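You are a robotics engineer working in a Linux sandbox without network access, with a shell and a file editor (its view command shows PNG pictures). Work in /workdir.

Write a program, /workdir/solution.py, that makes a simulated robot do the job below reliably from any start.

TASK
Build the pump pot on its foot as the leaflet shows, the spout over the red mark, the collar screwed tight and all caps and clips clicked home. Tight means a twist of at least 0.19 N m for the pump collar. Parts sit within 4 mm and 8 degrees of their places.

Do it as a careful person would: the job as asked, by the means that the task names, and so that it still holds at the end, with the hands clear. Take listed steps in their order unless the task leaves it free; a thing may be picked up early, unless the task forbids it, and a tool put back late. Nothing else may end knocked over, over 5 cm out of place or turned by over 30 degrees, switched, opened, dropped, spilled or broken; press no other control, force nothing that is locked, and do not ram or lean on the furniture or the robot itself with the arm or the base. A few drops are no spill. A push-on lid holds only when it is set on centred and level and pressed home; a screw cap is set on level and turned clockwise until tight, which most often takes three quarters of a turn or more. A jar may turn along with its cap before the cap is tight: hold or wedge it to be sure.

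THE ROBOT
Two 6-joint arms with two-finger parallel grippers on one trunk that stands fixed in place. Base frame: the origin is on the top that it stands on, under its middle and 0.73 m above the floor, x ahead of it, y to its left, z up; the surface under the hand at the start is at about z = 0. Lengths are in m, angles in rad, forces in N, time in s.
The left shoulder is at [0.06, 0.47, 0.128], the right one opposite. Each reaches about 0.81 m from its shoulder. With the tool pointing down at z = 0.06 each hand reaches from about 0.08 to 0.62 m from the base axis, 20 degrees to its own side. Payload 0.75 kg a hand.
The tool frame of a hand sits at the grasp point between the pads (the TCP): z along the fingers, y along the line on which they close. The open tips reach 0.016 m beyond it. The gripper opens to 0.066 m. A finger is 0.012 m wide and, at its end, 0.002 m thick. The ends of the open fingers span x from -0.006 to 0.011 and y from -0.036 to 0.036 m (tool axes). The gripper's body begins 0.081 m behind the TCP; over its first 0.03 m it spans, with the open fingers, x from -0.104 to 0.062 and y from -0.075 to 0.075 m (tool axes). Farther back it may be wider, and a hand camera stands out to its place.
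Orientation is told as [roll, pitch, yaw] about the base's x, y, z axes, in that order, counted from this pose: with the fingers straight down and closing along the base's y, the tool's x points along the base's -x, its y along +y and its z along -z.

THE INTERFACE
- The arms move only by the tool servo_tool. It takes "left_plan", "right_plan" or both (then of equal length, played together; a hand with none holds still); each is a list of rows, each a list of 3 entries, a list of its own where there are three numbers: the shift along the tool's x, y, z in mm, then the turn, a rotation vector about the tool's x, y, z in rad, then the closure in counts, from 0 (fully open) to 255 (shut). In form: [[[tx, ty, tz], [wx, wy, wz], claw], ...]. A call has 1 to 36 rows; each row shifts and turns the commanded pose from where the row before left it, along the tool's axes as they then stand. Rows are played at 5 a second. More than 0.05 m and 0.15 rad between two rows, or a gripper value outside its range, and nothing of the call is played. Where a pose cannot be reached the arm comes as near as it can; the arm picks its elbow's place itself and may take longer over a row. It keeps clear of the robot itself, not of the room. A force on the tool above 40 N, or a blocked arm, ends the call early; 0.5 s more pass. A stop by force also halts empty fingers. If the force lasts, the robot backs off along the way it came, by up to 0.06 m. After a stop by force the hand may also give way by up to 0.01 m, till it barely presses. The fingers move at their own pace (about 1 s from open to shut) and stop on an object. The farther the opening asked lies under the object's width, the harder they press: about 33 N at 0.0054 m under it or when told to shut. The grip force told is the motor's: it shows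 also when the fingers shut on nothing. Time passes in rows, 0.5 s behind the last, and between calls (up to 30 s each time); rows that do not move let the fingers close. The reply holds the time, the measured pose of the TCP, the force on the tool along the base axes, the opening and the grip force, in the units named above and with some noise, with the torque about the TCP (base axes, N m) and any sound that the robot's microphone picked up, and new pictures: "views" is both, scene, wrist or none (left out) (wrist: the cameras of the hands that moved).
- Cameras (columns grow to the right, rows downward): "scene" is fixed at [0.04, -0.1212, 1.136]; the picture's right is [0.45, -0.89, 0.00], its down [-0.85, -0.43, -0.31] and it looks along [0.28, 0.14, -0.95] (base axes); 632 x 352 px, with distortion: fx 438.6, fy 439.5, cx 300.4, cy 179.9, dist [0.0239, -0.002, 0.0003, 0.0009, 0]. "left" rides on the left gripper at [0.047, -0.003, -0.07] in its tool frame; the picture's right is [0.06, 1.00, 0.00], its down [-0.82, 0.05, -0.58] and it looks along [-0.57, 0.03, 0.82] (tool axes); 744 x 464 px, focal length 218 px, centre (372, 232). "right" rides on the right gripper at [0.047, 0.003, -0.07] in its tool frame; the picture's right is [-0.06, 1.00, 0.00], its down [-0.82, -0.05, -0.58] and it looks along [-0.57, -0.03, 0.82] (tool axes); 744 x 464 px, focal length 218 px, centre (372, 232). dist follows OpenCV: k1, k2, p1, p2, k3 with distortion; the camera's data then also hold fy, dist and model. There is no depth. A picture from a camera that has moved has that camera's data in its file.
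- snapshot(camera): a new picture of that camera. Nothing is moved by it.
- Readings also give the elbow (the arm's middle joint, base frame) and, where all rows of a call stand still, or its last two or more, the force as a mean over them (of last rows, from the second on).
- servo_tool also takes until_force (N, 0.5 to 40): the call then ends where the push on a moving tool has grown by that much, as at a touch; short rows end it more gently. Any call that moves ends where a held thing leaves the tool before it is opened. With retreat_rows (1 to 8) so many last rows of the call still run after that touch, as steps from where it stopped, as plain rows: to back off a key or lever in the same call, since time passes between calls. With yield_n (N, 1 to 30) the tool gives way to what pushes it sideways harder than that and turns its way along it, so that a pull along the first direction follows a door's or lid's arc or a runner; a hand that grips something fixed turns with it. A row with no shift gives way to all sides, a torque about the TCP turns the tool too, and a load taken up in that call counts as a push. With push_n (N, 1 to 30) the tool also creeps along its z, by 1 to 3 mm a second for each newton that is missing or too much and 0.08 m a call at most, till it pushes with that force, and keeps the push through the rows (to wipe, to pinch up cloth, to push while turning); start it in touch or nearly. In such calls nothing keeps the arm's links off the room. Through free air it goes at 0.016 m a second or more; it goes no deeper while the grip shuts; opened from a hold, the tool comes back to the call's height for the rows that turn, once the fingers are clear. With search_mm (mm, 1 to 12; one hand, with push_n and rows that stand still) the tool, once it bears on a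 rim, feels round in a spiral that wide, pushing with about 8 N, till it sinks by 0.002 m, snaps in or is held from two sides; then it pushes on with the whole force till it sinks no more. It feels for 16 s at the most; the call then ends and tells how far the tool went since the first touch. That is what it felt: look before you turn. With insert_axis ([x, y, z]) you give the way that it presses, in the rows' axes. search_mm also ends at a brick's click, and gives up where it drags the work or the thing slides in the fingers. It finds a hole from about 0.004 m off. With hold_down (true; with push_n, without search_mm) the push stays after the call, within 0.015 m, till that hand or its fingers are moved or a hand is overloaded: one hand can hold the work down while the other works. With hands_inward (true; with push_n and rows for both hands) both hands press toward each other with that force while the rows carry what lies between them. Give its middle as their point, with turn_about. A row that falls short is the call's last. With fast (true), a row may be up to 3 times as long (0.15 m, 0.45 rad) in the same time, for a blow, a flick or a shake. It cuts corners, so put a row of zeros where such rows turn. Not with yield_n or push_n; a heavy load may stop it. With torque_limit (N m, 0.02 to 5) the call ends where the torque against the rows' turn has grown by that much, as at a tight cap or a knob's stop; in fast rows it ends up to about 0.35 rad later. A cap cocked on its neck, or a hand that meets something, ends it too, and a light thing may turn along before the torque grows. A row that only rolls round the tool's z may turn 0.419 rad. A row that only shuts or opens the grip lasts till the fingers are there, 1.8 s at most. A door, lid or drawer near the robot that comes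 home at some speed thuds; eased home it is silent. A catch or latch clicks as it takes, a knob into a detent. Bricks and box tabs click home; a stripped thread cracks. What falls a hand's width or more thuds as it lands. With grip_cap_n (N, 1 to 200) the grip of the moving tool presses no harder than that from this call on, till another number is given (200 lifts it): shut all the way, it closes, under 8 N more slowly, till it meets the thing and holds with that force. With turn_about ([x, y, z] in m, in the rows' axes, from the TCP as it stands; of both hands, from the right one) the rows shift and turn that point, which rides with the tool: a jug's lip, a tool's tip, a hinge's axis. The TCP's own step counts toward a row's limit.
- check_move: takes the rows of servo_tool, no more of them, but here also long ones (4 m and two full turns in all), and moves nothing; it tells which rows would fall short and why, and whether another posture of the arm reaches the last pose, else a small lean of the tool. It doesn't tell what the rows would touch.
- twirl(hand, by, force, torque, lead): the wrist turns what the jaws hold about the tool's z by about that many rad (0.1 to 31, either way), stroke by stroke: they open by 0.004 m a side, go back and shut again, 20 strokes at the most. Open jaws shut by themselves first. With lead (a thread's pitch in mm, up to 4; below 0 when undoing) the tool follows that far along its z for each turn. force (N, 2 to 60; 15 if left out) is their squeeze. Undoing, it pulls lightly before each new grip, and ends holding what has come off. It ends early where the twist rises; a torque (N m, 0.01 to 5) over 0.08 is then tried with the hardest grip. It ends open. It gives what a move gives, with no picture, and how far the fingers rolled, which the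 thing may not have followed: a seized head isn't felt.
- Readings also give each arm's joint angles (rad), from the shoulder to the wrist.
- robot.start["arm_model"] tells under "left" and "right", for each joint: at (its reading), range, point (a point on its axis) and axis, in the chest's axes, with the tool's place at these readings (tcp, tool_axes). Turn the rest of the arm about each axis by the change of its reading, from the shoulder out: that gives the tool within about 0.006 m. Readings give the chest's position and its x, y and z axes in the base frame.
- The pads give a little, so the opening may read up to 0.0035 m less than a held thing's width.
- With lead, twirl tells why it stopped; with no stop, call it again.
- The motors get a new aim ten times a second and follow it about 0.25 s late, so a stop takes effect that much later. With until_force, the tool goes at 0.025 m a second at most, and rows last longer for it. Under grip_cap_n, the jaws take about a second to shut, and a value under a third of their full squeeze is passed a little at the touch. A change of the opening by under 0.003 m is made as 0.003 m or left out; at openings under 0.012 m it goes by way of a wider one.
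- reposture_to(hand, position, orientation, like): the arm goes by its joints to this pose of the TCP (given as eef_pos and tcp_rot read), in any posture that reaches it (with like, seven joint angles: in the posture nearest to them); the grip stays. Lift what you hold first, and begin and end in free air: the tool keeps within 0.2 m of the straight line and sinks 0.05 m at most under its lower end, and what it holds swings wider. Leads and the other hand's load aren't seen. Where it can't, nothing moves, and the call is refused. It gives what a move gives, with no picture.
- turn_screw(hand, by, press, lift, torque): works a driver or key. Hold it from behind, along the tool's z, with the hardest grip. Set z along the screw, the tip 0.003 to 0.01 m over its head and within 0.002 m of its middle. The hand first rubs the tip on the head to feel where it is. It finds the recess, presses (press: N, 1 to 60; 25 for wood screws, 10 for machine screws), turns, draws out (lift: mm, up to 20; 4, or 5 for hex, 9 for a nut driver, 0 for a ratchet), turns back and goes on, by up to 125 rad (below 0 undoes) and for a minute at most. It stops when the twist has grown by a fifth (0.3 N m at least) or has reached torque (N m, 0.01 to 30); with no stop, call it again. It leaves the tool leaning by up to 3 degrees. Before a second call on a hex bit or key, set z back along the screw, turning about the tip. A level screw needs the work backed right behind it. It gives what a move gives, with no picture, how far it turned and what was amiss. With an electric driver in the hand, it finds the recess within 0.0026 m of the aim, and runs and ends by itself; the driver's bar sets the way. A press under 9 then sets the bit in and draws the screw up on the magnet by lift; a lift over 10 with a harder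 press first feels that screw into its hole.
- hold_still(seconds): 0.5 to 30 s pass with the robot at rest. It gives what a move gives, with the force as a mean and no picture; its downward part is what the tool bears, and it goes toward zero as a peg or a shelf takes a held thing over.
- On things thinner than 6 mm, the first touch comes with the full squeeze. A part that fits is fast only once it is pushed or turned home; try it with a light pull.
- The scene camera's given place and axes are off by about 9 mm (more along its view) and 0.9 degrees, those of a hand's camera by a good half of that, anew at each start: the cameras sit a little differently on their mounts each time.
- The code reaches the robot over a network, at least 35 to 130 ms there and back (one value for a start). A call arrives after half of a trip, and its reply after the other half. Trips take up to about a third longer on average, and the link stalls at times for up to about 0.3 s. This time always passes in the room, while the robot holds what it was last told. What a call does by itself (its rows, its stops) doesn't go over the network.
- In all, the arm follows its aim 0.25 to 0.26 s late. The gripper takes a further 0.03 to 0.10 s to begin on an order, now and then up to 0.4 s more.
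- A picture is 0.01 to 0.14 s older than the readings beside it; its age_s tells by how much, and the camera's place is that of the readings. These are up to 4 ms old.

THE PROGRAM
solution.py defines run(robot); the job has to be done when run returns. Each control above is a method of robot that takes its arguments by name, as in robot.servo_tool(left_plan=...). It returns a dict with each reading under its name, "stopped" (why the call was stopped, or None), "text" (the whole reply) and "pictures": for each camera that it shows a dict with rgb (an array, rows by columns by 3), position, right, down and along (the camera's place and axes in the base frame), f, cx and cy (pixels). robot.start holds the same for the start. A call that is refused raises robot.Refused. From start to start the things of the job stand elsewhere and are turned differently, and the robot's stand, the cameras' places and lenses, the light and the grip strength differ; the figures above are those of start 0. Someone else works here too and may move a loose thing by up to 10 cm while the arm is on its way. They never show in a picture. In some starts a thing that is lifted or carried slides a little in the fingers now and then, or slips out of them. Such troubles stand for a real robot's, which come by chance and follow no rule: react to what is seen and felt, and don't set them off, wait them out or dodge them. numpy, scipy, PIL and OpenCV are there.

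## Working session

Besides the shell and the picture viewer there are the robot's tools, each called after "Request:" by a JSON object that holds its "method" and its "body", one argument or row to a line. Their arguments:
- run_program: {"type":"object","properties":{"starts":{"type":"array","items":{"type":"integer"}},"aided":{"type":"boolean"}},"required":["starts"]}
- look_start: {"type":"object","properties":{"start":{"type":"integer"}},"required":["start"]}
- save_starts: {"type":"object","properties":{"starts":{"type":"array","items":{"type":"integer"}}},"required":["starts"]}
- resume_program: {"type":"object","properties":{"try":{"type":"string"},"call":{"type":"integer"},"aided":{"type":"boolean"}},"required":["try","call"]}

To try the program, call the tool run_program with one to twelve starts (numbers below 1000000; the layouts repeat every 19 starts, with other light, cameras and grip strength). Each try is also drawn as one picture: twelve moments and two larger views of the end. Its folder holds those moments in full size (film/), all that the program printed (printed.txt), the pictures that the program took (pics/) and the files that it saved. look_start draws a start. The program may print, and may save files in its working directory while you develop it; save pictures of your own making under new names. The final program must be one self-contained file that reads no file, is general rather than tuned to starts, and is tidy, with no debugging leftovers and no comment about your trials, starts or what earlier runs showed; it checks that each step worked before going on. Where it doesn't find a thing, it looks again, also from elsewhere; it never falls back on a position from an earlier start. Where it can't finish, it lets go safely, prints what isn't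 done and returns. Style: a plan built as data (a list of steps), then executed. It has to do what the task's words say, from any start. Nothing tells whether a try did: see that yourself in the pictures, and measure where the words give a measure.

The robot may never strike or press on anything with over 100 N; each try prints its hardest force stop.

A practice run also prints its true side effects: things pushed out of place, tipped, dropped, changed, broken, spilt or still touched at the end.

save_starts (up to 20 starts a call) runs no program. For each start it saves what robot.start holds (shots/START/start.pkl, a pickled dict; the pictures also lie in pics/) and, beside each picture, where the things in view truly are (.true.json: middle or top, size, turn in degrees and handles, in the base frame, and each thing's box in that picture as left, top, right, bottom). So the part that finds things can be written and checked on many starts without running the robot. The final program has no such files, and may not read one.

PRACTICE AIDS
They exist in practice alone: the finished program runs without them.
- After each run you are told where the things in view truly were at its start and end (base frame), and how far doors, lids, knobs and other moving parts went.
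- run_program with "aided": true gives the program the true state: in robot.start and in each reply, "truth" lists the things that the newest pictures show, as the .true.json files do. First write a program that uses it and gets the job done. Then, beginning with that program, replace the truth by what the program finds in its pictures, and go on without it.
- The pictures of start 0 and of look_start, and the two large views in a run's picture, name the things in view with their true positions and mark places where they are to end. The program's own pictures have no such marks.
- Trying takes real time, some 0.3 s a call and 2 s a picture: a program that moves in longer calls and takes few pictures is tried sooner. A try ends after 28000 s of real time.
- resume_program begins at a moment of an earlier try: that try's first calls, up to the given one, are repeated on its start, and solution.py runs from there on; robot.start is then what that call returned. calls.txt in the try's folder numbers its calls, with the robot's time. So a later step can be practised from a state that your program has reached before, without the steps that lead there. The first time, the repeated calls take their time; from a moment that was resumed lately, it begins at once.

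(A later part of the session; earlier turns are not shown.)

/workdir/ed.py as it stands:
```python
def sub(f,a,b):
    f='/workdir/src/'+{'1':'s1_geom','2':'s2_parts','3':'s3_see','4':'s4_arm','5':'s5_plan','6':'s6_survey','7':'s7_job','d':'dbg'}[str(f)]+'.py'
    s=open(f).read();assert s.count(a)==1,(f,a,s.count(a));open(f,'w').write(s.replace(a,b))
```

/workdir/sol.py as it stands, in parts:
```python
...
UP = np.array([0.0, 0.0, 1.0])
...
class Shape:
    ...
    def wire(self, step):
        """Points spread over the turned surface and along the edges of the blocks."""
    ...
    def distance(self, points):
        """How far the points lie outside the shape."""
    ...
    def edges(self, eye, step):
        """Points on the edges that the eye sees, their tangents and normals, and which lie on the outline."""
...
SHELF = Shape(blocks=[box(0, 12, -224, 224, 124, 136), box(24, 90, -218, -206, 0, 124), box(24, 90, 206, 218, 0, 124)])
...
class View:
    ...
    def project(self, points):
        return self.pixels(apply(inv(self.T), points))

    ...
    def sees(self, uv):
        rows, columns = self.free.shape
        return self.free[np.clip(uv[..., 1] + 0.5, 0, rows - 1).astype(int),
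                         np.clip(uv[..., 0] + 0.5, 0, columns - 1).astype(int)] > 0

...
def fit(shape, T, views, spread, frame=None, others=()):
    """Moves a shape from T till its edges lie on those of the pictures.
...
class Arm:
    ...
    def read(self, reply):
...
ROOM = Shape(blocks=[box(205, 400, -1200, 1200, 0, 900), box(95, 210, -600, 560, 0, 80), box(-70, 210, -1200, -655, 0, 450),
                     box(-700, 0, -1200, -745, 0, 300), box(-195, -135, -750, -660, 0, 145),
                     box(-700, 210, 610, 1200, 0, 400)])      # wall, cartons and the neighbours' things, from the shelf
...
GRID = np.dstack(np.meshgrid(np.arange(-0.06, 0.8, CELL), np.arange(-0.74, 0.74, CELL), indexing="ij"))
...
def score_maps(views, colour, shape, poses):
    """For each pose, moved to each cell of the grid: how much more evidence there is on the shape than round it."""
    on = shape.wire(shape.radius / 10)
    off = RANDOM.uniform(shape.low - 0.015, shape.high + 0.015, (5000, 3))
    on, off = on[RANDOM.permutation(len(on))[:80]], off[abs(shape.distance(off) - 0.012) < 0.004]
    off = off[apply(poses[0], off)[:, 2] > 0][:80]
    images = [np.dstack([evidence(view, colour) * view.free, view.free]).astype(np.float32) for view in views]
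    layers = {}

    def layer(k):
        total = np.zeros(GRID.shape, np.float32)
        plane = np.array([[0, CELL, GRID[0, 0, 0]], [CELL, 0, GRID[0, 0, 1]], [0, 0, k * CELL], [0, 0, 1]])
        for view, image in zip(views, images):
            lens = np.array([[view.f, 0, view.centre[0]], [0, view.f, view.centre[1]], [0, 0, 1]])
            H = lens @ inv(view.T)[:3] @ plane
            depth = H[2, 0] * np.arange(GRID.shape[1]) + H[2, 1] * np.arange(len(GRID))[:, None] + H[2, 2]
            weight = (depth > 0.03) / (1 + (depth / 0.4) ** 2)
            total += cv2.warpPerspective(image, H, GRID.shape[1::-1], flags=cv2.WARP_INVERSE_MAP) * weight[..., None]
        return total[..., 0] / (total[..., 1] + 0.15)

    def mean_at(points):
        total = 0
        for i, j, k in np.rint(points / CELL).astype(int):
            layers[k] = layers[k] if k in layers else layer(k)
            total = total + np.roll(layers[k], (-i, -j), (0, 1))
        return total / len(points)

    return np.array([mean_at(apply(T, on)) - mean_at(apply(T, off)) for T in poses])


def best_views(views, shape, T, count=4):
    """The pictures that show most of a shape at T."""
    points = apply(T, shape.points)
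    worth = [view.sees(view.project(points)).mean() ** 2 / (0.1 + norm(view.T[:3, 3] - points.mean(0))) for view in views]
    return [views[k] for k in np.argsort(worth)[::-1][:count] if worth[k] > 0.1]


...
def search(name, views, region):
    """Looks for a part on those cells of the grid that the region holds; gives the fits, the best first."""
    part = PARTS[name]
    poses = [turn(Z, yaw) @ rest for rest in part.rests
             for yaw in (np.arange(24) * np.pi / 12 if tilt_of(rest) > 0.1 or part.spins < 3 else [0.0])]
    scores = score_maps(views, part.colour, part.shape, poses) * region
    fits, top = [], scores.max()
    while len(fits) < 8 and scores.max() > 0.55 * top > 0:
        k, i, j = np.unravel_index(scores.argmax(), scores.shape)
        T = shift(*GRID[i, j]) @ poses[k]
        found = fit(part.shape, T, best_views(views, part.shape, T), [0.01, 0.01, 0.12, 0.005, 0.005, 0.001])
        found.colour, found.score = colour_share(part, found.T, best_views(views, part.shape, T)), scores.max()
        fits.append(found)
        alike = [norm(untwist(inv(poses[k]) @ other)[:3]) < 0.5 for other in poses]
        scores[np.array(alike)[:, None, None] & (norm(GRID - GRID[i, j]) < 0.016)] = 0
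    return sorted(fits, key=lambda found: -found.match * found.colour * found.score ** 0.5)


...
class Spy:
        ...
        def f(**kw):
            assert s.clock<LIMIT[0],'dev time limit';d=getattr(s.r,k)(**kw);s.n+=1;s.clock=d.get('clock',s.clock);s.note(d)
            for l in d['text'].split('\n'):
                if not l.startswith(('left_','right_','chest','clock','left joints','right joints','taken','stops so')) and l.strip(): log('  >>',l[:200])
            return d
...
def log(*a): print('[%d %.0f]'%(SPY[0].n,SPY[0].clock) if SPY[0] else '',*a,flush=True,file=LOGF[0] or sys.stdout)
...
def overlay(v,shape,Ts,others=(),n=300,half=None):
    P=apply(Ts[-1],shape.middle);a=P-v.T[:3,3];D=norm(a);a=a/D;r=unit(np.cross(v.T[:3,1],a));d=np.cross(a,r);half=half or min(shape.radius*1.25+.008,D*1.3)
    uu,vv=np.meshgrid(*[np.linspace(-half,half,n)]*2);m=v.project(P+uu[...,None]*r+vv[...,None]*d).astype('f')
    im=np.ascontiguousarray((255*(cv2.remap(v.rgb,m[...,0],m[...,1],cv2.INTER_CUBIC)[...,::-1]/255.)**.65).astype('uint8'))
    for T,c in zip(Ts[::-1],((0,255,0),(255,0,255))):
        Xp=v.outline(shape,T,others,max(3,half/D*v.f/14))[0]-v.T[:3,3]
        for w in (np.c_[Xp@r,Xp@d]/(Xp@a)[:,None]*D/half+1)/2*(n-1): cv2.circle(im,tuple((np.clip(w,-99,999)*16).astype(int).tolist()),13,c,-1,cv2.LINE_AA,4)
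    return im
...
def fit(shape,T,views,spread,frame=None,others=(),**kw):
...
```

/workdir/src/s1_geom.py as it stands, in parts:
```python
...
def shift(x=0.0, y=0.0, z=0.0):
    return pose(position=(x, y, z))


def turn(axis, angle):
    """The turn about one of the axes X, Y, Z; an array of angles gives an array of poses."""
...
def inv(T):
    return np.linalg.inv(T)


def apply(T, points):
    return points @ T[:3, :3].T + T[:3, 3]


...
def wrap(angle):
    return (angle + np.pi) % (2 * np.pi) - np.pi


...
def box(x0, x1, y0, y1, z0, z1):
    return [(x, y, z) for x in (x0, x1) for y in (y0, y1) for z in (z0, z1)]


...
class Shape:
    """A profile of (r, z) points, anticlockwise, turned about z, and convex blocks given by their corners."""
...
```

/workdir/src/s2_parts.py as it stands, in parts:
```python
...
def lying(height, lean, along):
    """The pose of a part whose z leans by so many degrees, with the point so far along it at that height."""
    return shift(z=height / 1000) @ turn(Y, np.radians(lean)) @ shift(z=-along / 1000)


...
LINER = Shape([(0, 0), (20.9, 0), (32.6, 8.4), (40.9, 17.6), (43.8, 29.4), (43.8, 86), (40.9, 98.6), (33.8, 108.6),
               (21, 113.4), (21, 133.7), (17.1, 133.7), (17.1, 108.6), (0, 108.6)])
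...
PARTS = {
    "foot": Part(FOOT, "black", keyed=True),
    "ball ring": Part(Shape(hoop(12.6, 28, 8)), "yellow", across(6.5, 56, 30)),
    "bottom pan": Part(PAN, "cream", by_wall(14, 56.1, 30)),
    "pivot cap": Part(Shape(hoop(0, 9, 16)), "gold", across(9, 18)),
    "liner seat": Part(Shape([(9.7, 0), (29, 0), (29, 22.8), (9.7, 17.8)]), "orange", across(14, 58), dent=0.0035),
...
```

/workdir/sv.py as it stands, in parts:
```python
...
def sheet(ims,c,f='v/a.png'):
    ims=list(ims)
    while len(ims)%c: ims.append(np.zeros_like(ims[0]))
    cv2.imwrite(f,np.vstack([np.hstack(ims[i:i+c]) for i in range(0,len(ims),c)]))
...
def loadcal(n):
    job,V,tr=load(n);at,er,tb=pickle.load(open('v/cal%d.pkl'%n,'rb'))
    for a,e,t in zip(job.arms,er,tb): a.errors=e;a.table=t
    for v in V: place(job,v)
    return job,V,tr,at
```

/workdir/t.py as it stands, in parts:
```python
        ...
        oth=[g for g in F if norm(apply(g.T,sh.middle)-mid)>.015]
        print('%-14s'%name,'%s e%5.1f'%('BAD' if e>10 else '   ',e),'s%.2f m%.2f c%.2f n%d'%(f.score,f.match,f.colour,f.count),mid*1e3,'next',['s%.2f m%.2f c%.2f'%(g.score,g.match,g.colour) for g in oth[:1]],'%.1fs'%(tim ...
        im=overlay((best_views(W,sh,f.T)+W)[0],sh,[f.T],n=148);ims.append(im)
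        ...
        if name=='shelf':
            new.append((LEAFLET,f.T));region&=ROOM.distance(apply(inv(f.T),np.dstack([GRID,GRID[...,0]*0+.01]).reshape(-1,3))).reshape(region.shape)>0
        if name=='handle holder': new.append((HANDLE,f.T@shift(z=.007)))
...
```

View /workdir/v/a.png

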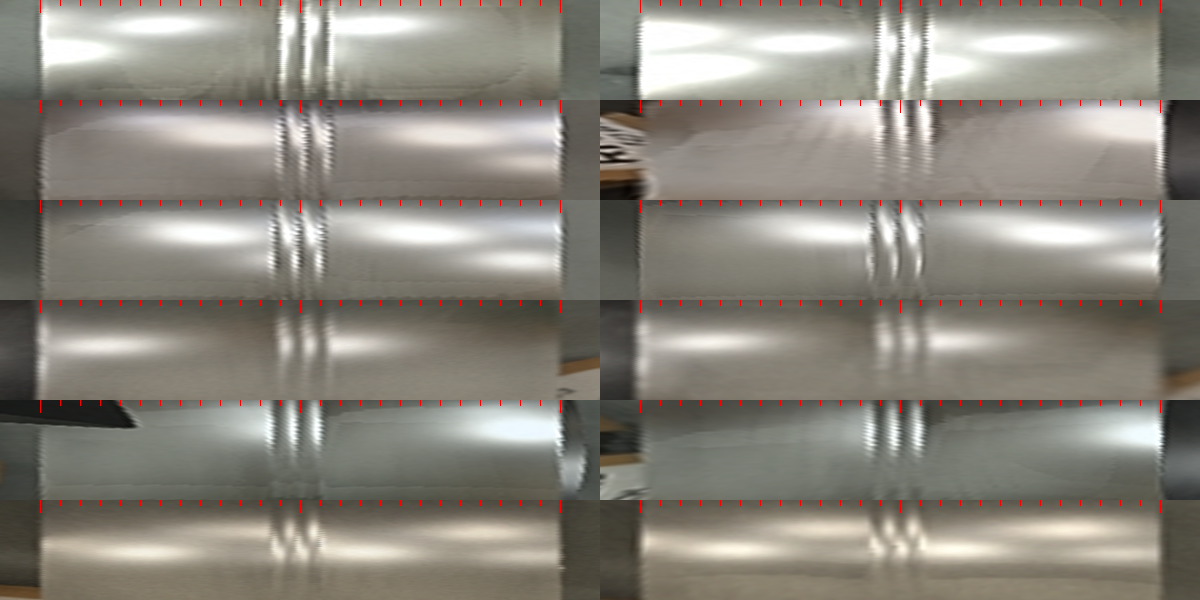

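```bash
cd /workdir && cat > t2.py <<'E'
from sv import *
ims=[];sh=PARTS['steel jacket'].shape;out={}
for n in range(19):
    job,V,tr,at0=loadcal(n);c=np.array(tr['steel jacket']['centre'])+apply(at0['glass liner'],LINER.middle)-tr['glass liner']['centre']
    y=np.radians(tr['steel jacket']['yaw'])
    Ts=[shift(*c[:2])@turn(Z,y-np.pi/2+a)@lying(54,90,65) for a in (0,-.3,.3,1.57)];W=best_views(V,sh,Ts[0],6)
    r=max((fit(sh,T,W,[.001,.001,.15,.003,.003,.001],None,[(LINER,at0['glass liner'])]) for T in Ts),key=lambda r:r.match);o=[];out[n]=r.T
    for v in W:
        eye=apply(inv(r.T),v.T[:3,3]);b=np.arctan2(eye[1],eye[0]);z,a=np.meshgrid(np.arange(45,85,.25)/1e3,b+np.linspace(-.6,.6,60))
        m=v.project(apply(r.T,np.dstack([.054*np.cos(a),.054*np.sin(a),z]))).astype('f');im=cv2.remap(v.rgb[...,1].astype('f'),m[...,0],m[...,1],cv2.INTER_CUBIC)
        if v.sees(m).mean()<.95: continue
        g=(np.diff(np.log(im+10),2,axis=1)**2).mean(0);g=np.maximum(g-np.percentile(g,35)*1.5,0);o.append('%.1f(%+.0f)'%((g*z[0,1:-1]).sum()/g.sum()*1e3,(eye[2]-.065)*100))
    print(n,'%.2f'%r.match,'%4.0f'%np.degrees(wrap(np.arctan2(r.T[1,2],r.T[0,2])-y)),*o)
pickle.dump(out,open('v/jackets.pkl','wb'))
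E
python t2.py
```

```text
0 0.70   19 64.2(-6) 63.8(-3) 63.8(+11) 64.6(+30) 66.2(-5) 63.5(+23)
1 0.68  -88 66.1(-3) 66.1(+5) 65.7(-4) 66.2(-7) 65.7(-10) 66.1(-9)
2 0.74  -91 63.9(-1) 62.4(-18) 64.1(-7) 63.4(-16) 64.3(+4) 63.2(-21)
3 0.71  -99 64.2(-1) 64.4(+5) 64.8(+12) 64.7(+16) 65.0(-7) 64.9(+14)
4 0.59  -93 66.7(+19) 67.3(+17) 66.1(+4) 67.5(+13) 66.2(+7)
5 0.74   -3 66.2(-10) 64.7(-22) 65.0(-25) 65.2(-23) 65.9(-9)
6 0.53  -91 64.6(+14) 64.7(+14) 63.9(+16) 65.5(+24) 65.0(+20)
7 0.73  -82 66.2(+12) 66.6(+18) 66.2(+21) 66.1(+6) 60.1(+16) 65.8(+4)
8 0.74  -90 64.1(-3) 64.4(+16) 63.5(-1) 63.9(+6) 63.1(-21) 64.0(-15)
9 0.68  -96 65.8(-8) 64.9(-15) 64.9(-18) 66.2(-1) 57.1(-12)
10 0.69  -63 66.7(+7) 66.1(+12) 66.3(+17) 66.1(+4) 66.6(+10)
11 0.66  -89 63.9(-8) 63.6(-18) 64.3(+5) 63.4(-30) 66.4(+24)
12 0.56  -94 63.0(-18) 63.7(-2) 63.4(-9) 63.3(+1) 62.4(-20)
13 0.62  -97 67.0(+17) 65.9(-15) 66.0(-5) 66.2(+6) 66.0(-12) 66.4(+1)
14 0.72  -56 63.9(+7) 63.7(+4) 64.3(-13) 64.3(-4) 64.4(-24)
15 0.66  -85 64.5(+5) 63.9(+11) 64.5(+2) 65.1(+19) 65.4(+14)
16 0.72  -82 66.7(-22) 65.2(-19) 65.6(-4) 64.6(+0) 65.4(-19)
17 0.75  -97 63.9(-6) 63.7(-17) 63.7(-28) 64.3(-5)
18 0.69 -104 65.4(-2) 65.5(+4) 66.0(+18) 66.3(+12) 66.6(-6) 65.4(+16)
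```

```bash
cd /workdir && python - <<'E'
from ed import sub
sub(6,'''    on = shape.wire(shape.radius / 10)
''','''    above = apply(inv(poses[0]), UP / 2)
    on = shape.edges(above, shape.radius / 10)[0] if colour == "metal" else shape.wire(shape.radius / 10)
''')
sub(6,"len(fits) < 8 and scores.max() > 0.55 * top > 0","len(fits) < 12 and scores.max() > 0.5 * top > 0")
s=open('t.py').read()
s=s.replace("region&=ROOM.distance(apply(inv(f.T),np.dstack([GRID,GRID[...,0]*0+.01]).reshape(-1,3))).reshape(region.shape)>0","region&=np.min([a.distance(apply(inv(T),np.dstack([GRID,GRID[...,0]*0+.01]).reshape(-1,3))) for a,T in fx+[(ROOM,f.T),(SHELF,f.T)]],0).reshape(region.shape)>.01")
s=s.replace("print('%-14s'%name,","print('%2d %-14s'%(n,name),").replace("e>10","e>(14 if name=='foot' else 8)")
open('t.py','w').write(s)
E
cat src/s[0-9]*.py src/dbg.py > sol.py; export OMP_NUM_THREADS=1; (python t.py 0 1 2 3 4 5 6 7 8 9 > o1.txt &  python t.py 10 11 12 13 14 15 16 17 18 > o2.txt; wait); cat o1.txt o2.txt | grep "BAD"; for k in shelf jacket stand spring ; do cat o1.txt o2.txt | grep $k; done
```

```text
 1 steel jacket   BAD e128.9 s0.18 m0.34 c1.00 n451 [307.2 298.   53.6] next ['s0.18 m0.17 c0.99'] 2.3s
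 2 steel jacket   BAD e129.7 s0.18 m0.40 c0.92 n490 [339.6 466.1  54.2] next ['s0.15 m0.30 c0.93'] 2.6s
 3 steel jacket   BAD e616.5 s0.20 m0.34 c0.97 n576 [ 498.2 -216.3   53.4] next ['s0.21 m0.26 c0.95'] 2.9s
 3 riser tube     BAD e 44.5 s0.31 m0.34 c0.82 n341 [ 506.5 -163.1   13.5] next ['s0.31 m0.32 c0.79'] 1.9s
 4 steel jacket   BAD e 66.9 s0.14 m0.42 c0.95 n866 [525.9 468.2  52.8] next ['s0.19 m0.31 c0.93'] 2.7s
 4 riser tube     BAD e 98.3 s0.30 m0.41 c0.68 n413 [ 611.4 -231.2   14. ] next ['s0.36 m0.30 c0.73'] 1.6s
 7 steel jacket   BAD e 91.5 s0.17 m0.26 c0.99 n624 [480.6 485.8  54.2] next ['s0.21 m0.22 c1.00'] 2.7s
 8 shoulder       BAD e  8.5 s0.22 m0.71 c0.87 n1264 [ 134.4 -254.8   40.7] next ['s0.13 m0.20 c0.62'] 2.6s
 8 bellows        BAD e 10.2 s0.41 m0.76 c0.94 n384 [ 596.8 -340.2   13.6] next ['s0.29 m0.24 c0.56'] 0.9s
 8 collar         BAD e  8.9 s0.42 m0.73 c0.99 n584 [ 314.5 -286.4   10.4] next [] 0.6s
 8 steel jacket   BAD e113.0 s0.26 m0.28 c1.00 n550 [331.6 342.8  54.1] next ['s0.26 m0.27 c1.00'] 2.5s
 8 riser tube     BAD e  9.5 s0.29 m0.65 c0.71 n652 [ 481.4 -213.2   13.5] next ['s0.29 m0.44 c0.85'] 1.7s
 8 spout          BAD e  9.0 s0.38 m0.65 c0.83 n194 [ 269.7 -403.8    6.7] next ['s0.40 m0.21 c0.97'] 1.4s
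 8 spring         BAD e 10.3 s0.42 m0.71 c1.00 n272 [ 557.7 -478.4   13.6] next ['s0.33 m0.48 c0.98'] 1.1s
 9 bellows        BAD e 34.1 s0.16 m0.22 c0.50 n261 [  74.6 -350.    14.3] next ['s0.16 m0.04 c0.89'] 1.2s
 9 glass liner    BAD e  8.3 s0.34 m0.66 c0.99 n968 [395.9 353.3  66.3] next ['s0.19 m0.32 c0.97'] 1.6s
 9 steel jacket   BAD e327.9 s0.22 m0.33 c0.98 n589 [292.8 224.5  54. ] next ['s0.25 m0.29 c0.94'] 2.4s
 9 spout          BAD e631.6 s0.43 m0.32 c0.90 n60 [297.3 391.    9.5] next ['s0.41 m0.30 c0.90'] 1.5s
10 riser tube     BAD e587.4 s0.38 m0.28 c0.93 n171 [465.6 434.8  13.6] next ['s0.42 m0.22 c0.84'] 1.7s
10 spout          BAD e418.4 s0.42 m0.48 c0.96 n75 [142.4 537.1  10.7] next ['s0.47 m0.42 c0.97'] 1.6s
12 bellows        BAD e369.1 s0.21 m0.12 c0.81 n178 [  -8.8 -638.2   14.1] next ['s0.14 m0.08 c0.86'] 1.0s
12 steel jacket   BAD e131.4 s0.18 m0.28 c0.85 n309 [332.2 504.   53.2] next ['s0.16 m0.23 c0.97'] 2.5s
14 steel jacket   BAD e134.7 s0.19 m0.35 c0.94 n456 [529.8 336.6  54.5] next ['s0.22 m0.12 c1.00'] 3.2s
16 push plate     BAD e  9.9 s0.59 m0.83 c1.00 n449 [ 516.4 -308.4   13.8] next [] 0.6s
16 bellows        BAD e  9.0 s0.45 m0.84 c0.93 n580 [ 303.5 -417.    14.3] next ['s0.25 m0.12 c0.89'] 0.6s
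16 collar         BAD e 10.4 s0.47 m0.80 c0.99 n580 [ 428.8 -417.4   10.8] next [] 0.5s
16 steel jacket   BAD e137.2 s0.23 m0.29 c0.89 n757 [375.1 552.3  54. ] next ['s0.17 m0.30 c0.83'] 2.3s
16 riser tube     BAD e  8.9 s0.35 m0.80 c0.83 n536 [ 545.4 -195.9   13.3] next ['s0.39 m0.40 c0.85'] 1.8s
18 press cap      BAD e 11.0 s0.64 m0.79 c0.99 n300 [ 432.5 -485.6    7.3] next [] 0.6s
18 push plate     BAD e 10.3 s0.58 m0.77 c1.00 n433 [ 511.8 -409.1   14.2] next [] 0.7s
18 bellows        BAD e  8.9 s0.25 m0.81 c0.90 n531 [ 206.5 -411.6   14.4] next ['s0.17 m0.18 c0.68'] 1.2s
18 collar         BAD e 10.3 s0.34 m0.87 c0.92 n597 [ 275.1 -524.8   11. ] next ['s0.20 m0.27 c0.66'] 1.0s
18 spout          BAD e  8.7 s0.46 m0.83 c0.99 n207 [ 358.7 -289.8    6.6] next ['s0.42 m0.23 c0.91'] 1.6s
18 spring         BAD e  9.7 s0.54 m0.75 c1.00 n333 [ 398.6 -423.8   13.4] next ['s0.33 m0.44 c0.99'] 0.9s
 0 shelf              e -1.0 s0.23 m0.49 c0.61 n1224 [524.5  65.4  67. ] next ['s0.17 m0.42 c0.50'] 4.4s
 1 shelf              e -1.0 s0.19 m0.50 c0.59 n1122 [571.   58.3  68.1] next ['s0.13 m0.46 c0.48'] 3.9s
 2 shelf              e -1.0 s0.24 m0.53 c0.64 n1122 [525.3   9.1  66.1] next ['s0.14 m0.50 c0.46'] 3.1s
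 3 shelf              e -1.0 s0.30 m0.54 c0.71 n1130 [568.2  61.6  67.4] next ['s0.20 m0.50 c0.61'] 2.7s
 4 shelf              e -1.0 s0.26 m0.52 c0.72 n1249 [570.1  57.6  67.2] next ['s0.18 m0.47 c0.58'] 3.9s
 5 shelf              e -1.0 s0.24 m0.59 c0.75 n1148 [572.4  62.3  67. ] next ['s0.13 m0.54 c0.61'] 3.2s
 6 shelf              e -1.0 s0.16 m0.49 c0.67 n1189 [571.5  56.1  67.5] next ['s0.15 m0.39 c0.53'] 3.6s
 7 shelf              e -1.0 s0.20 m0.54 c0.67 n1565 [570.3 161.1  67.3] next ['s0.18 m0.39 c0.46'] 3.8s
 8 shelf              e -1.0 s0.22 m0.59 c0.71 n1156 [580.2 -36.9  67. ] next ['s0.15 m0.45 c0.53'] 4.1s
 9 shelf              e -1.0 s0.24 m0.53 c0.63 n1334 [532.  106.5  65.9] next ['s0.16 m0.50 c0.54'] 3.6s
10 shelf              e -1.0 s0.26 m0.55 c0.69 n1079 [571.8   5.6  67.4] next ['s0.17 m0.47 c0.57'] 3.9s
11 shelf              e -1.0 s0.16 m0.60 c0.60 n1080 [573.8 -43.2  66.7] next ['s0.11 m0.41 c0.45'] 3.5s
12 shelf              e -1.0 s0.17 m0.49 c0.77 n1099 [572.1  63.5  67.3] next ['s0.22 m0.46 c0.57'] 2.9s
13 shelf              e -1.0 s0.23 m0.55 c0.72 n1128 [569.4 -35.5  67.1] next ['s0.13 m0.42 c0.61'] 3.7s
14 shelf              e -1.0 s0.20 m0.48 c0.78 n1180 [568.8  55.6  67.3] next ['s0.14 m0.45 c0.68'] 3.8s
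15 shelf              e -1.0 s0.23 m0.57 c0.59 n1026 [571.6 -44.5  67.9] next ['s0.12 m0.47 c0.45'] 3.5s
16 shelf              e -1.0 s0.25 m0.61 c0.74 n1194 [575.   69.3  67.7] next ['s0.22 m0.51 c0.61'] 3.8s
17 shelf              e -1.0 s0.18 m0.58 c0.71 n1141 [570.1  61.2  66.9] next ['s0.10 m0.47 c0.54'] 3.6s
18 shelf              e -1.0 s0.19 m0.61 c0.65 n1030 [568.7 -47.8  67.1] next ['s0.13 m0.44 c0.55'] 3.7s
 0 steel jacket       e  2.9 s0.17 m0.72 c1.00 n694 [397.3 467.9  53.3] next ['s0.16 m0.18 c0.98'] 2.7s
 1 steel jacket   BAD e128.9 s0.18 m0.34 c1.00 n451 [307.2 298.   53.6] next ['s0.18 m0.17 c0.99'] 2.3s
 2 steel jacket   BAD e129.7 s0.18 m0.40 c0.92 n490 [339.6 466.1  54.2] next ['s0.15 m0.30 c0.93'] 2.6s
 3 steel jacket   BAD e616.5 s0.20 m0.34 c0.97 n576 [ 498.2 -216.3   53.4] next ['s0.21 m0.26 c0.95'] 2.9s
 4 steel jacket   BAD e 66.9 s0.14 m0.42 c0.95 n866 [525.9 468.2  52.8] next ['s0.19 m0.31 c0.93'] 2.7s
 5 steel jacket       e  0.8 s0.26 m0.75 c1.00 n908 [506.4 464.7  53.2] next ['s0.33 m0.22 c1.00'] 2.8s
 6 steel jacket       e  5.4 s0.28 m0.55 c1.00 n820 [483.3 473.1  52.6] next ['s0.34 m0.18 c1.00'] 2.1s
 7 steel jacket   BAD e 91.5 s0.17 m0.26 c0.99 n624 [480.6 485.8  54.2] next ['s0.21 m0.22 c1.00'] 2.7s
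 8 steel jacket   BAD e113.0 s0.26 m0.28 c1.00 n550 [331.6 342.8  54.1] next ['s0.26 m0.27 c1.00'] 2.5s
 9 steel jacket   BAD e327.9 s0.22 m0.33 c0.98 n589 [292.8 224.5  54. ] next ['s0.25 m0.29 c0.94'] 2.4s
10 steel jacket       e  4.8 s0.18 m0.70 c1.00 n804 [459.7 382.9  52.9] next ['s0.22 m0.44 c0.99'] 2.6s
11 steel jacket       e  4.0 s0.19 m0.67 c0.98 n657 [549.7 272.   53.6] next ['s0.23 m0.20 c0.97'] 2.2s
12 steel jacket   BAD e131.4 s0.18 m0.28 c0.85 n309 [332.2 504.   53.2] next ['s0.16 m0.23 c0.97'] 2.5s
13 steel jacket       e  7.0 s0.20 m0.63 c1.00 n601 [538.4 421.4  53.7] next ['s0.21 m0.25 c0.99'] 2.8s
14 steel jacket   BAD e134.7 s0.19 m0.35 c0.94 n456 [529.8 336.6  54.5] next ['s0.22 m0.12 c1.00'] 3.2s
15 steel jacket       e  2.8 s0.16 m0.64 c1.00 n713 [463.7 345.3  53.2] next ['s0.23 m0.36 c0.92'] 2.6s
16 steel jacket   BAD e137.2 s0.23 m0.29 c0.89 n757 [375.1 552.3  54. ] next ['s0.17 m0.30 c0.83'] 2.3s
17 steel jacket       e  1.8 s0.21 m0.75 c1.00 n682 [468.2 481.8  53. ] next ['s0.27 m0.34 c1.00'] 2.8s
18 steel jacket       e  5.9 s0.18 m0.67 c1.00 n705 [453.6 387.7  52.2] next ['s0.20 m0.26 c0.95'] 2.5s
 0 riser stand        e -1.0 s0.38 m0.72 c1.00 n894 [397.9 -74.7  35. ] next [] 1.0s
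 1 riser stand        e -1.0 s0.26 m0.71 c1.00 n661 [519.3 -88.2  34.6] next ['s0.15 m0.13 c0.98'] 1.1s
 2 riser stand        e -1.0 s0.42 m0.69 c1.00 n937 [ 399.4 -126.8   35.2] next [] 1.0s
 3 riser stand        e -1.0 s0.36 m0.74 c1.00 n661 [ 424.4 -141.7   35. ] next [] 1.0s
 4 riser stand        e -1.0 s0.37 m0.68 c1.00 n846 [446.  -76.9  35.1] next [] 0.9s
 5 riser stand        e -1.0 s0.39 m0.71 c1.00 n847 [448.2 -74.4  35.3] next [] 0.9s
 6 riser stand        e -1.0 s0.37 m0.71 c1.00 n865 [447.4 -79.7  35. ] next [] 0.9s
 7 riser stand        e -1.0 s0.35 m0.68 c1.00 n880 [447.8  25.3  35.1] next [] 1.0s
 8 riser stand        e -1.0 s0.35 m0.71 c1.00 n815 [ 463.1 -167.    35.1] next ['s0.19 m0.18 c0.99'] 1.0s
 9 riser stand        e -1.0 s0.36 m0.69 c1.00 n855 [404.9 -23.8  34.9] next [] 1.0s
10 riser stand        e -1.0 s0.31 m0.57 c1.00 n807 [ 446.5 -128.6   34.9] next ['s0.17 m0.24 c0.96'] 1.1s
11 riser stand        e -1.0 s0.42 m0.74 c1.00 n941 [ 449.1 -177.6   35.3] next [] 0.9s
12 riser stand        e -1.0 s0.39 m0.73 c1.00 n849 [449.  -71.5  35.1] next [] 0.9s
13 riser stand        e -1.0 s0.38 m0.74 c1.00 n900 [ 445.9 -171.1   35.3] next [] 1.0s
14 riser stand        e -1.0 s0.32 m0.73 c1.00 n609 [513.  -81.8  34.7] next ['s0.19 m0.44 c0.88'] 1.2s
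15 riser stand        e -1.0 s0.41 m0.73 c1.00 n866 [ 448.5 -179.3   35.9] next [] 0.9s
16 riser stand        e -1.0 s0.41 m0.82 c1.00 n811 [451.6 -69.3  35.5] next [] 1.0s
17 riser stand        e -1.0 s0.35 m0.80 c1.00 n828 [446.5 -74.9  35.1] next [] 1.0s
18 riser stand        e -1.0 s0.38 m0.78 c1.00 n903 [ 443.  -180.7   35.2] next [] 1.0s
 0 spring             e  3.0 s0.51 m0.69 c1.00 n344 [ 315.  -395.2   13.5] next ['s0.27 m0.45 c0.98'] 0.7s
 1 spring             e  4.4 s0.51 m0.77 c1.00 n330 [372.3 -57.1  13.3] next ['s0.31 m0.59 c0.98'] 0.6s
 2 spring             e  2.1 s0.45 m0.61 c1.00 n322 [ 475.4 -145.6   13.1] next ['s0.25 m0.22 c0.98'] 0.7s
 3 spring             e  2.3 s0.54 m0.70 c1.00 n285 [ 159.9 -236.1   13.6] next [] 0.6s
 4 spring             e  3.1 s0.59 m0.68 c1.00 n313 [ 275.4 -294.7   13.1] next ['s0.31 m0.13 c0.99'] 0.7s
 5 spring             e  0.7 s0.56 m0.68 c1.00 n325 [ 319.5 -299.4   13.7] next [] 0.6s
 6 spring             e  4.1 s0.54 m0.72 c1.00 n315 [ 311.2 -279.7   13. ] next ['s0.27 m0.32 c1.00'] 0.6s
 7 spring             e  0.3 s0.41 m0.63 c1.00 n298 [ 482.3 -183.2   12.8] next ['s0.22 m0.31 c0.98'] 0.8s
 8 spring         BAD e 10.3 s0.42 m0.71 c1.00 n272 [ 557.7 -478.4   13.6] next ['s0.33 m0.48 c0.98'] 1.1s
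 9 spring             e  5.8 s0.52 m0.63 c1.00 n345 [ 318.8 -323.8   13. ] next ['s0.33 m0.60 c0.97'] 1.1s
10 spring             e  4.2 s0.40 m0.48 c1.00 n309 [ 515.6 -293.5   13.5] next ['s0.27 m0.45 c0.95'] 1.2s
11 spring             e  3.1 s0.55 m0.75 c1.00 n357 [ 371.7 -276.    13.5] next ['s0.32 m0.25 c0.97'] 0.6s
12 spring             e  2.6 s0.45 m0.67 c1.00 n313 [183.2 -35.7  13.6] next ['s0.25 m0.39 c0.99'] 0.9s
13 spring             e  4.0 s0.50 m0.64 c1.00 n289 [ 173.7 -225.8   14. ] next ['s0.29 m0.50 c0.95'] 0.7s
14 spring             e  4.6 s0.51 m0.77 c1.00 n334 [ 320.8 -365.2   13.1] next [] 0.7s
15 spring             e  4.3 s0.59 m0.72 c1.00 n325 [ 294.4 -371.3   13.5] next [] 0.6s
16 spring             e  7.5 s0.50 m0.75 c1.00 n283 [ 187.2 -271.8   13. ] next ['s0.26 m0.61 c0.98'] 0.8s
17 spring             e  1.8 s0.47 m0.80 c0.99 n346 [ 393.3 -196.5   13.4] next ['s0.25 m0.34 c0.99'] 0.7s
18 spring         BAD e  9.7 s0.54 m0.75 c1.00 n333 [ 398.6 -423.8   13.4] next ['s0.33 m0.44 c0.99'] 0.9s
```

```bash
cd /workdir && cat > t2.py <<'E'
from sv import *
ims=[]
for n,name in ((9,'bellows'),(12,'bellows'),(9,'spout'),(10,'spout'),(10,'riser tube'),(10,'spring')):
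    job,V,tr,at0=loadcal(n);sh=PARTS[name].shape;T=shift(*(tr[name]['centre']-sh.middle));W=best_views(V,sh,T,7);W=W+W[:1]*(7-len(W))
    ims+=[overlay(v,sh,[T@shift(z=-9),T][:1]+[T],[(Shape(blocks=[box(-200,200,-200,200,-200,200)]),T)],n=200,half=.08) for v in W]
sheet(ims,7)
E
python t2.py
```

```text
(no output)
```

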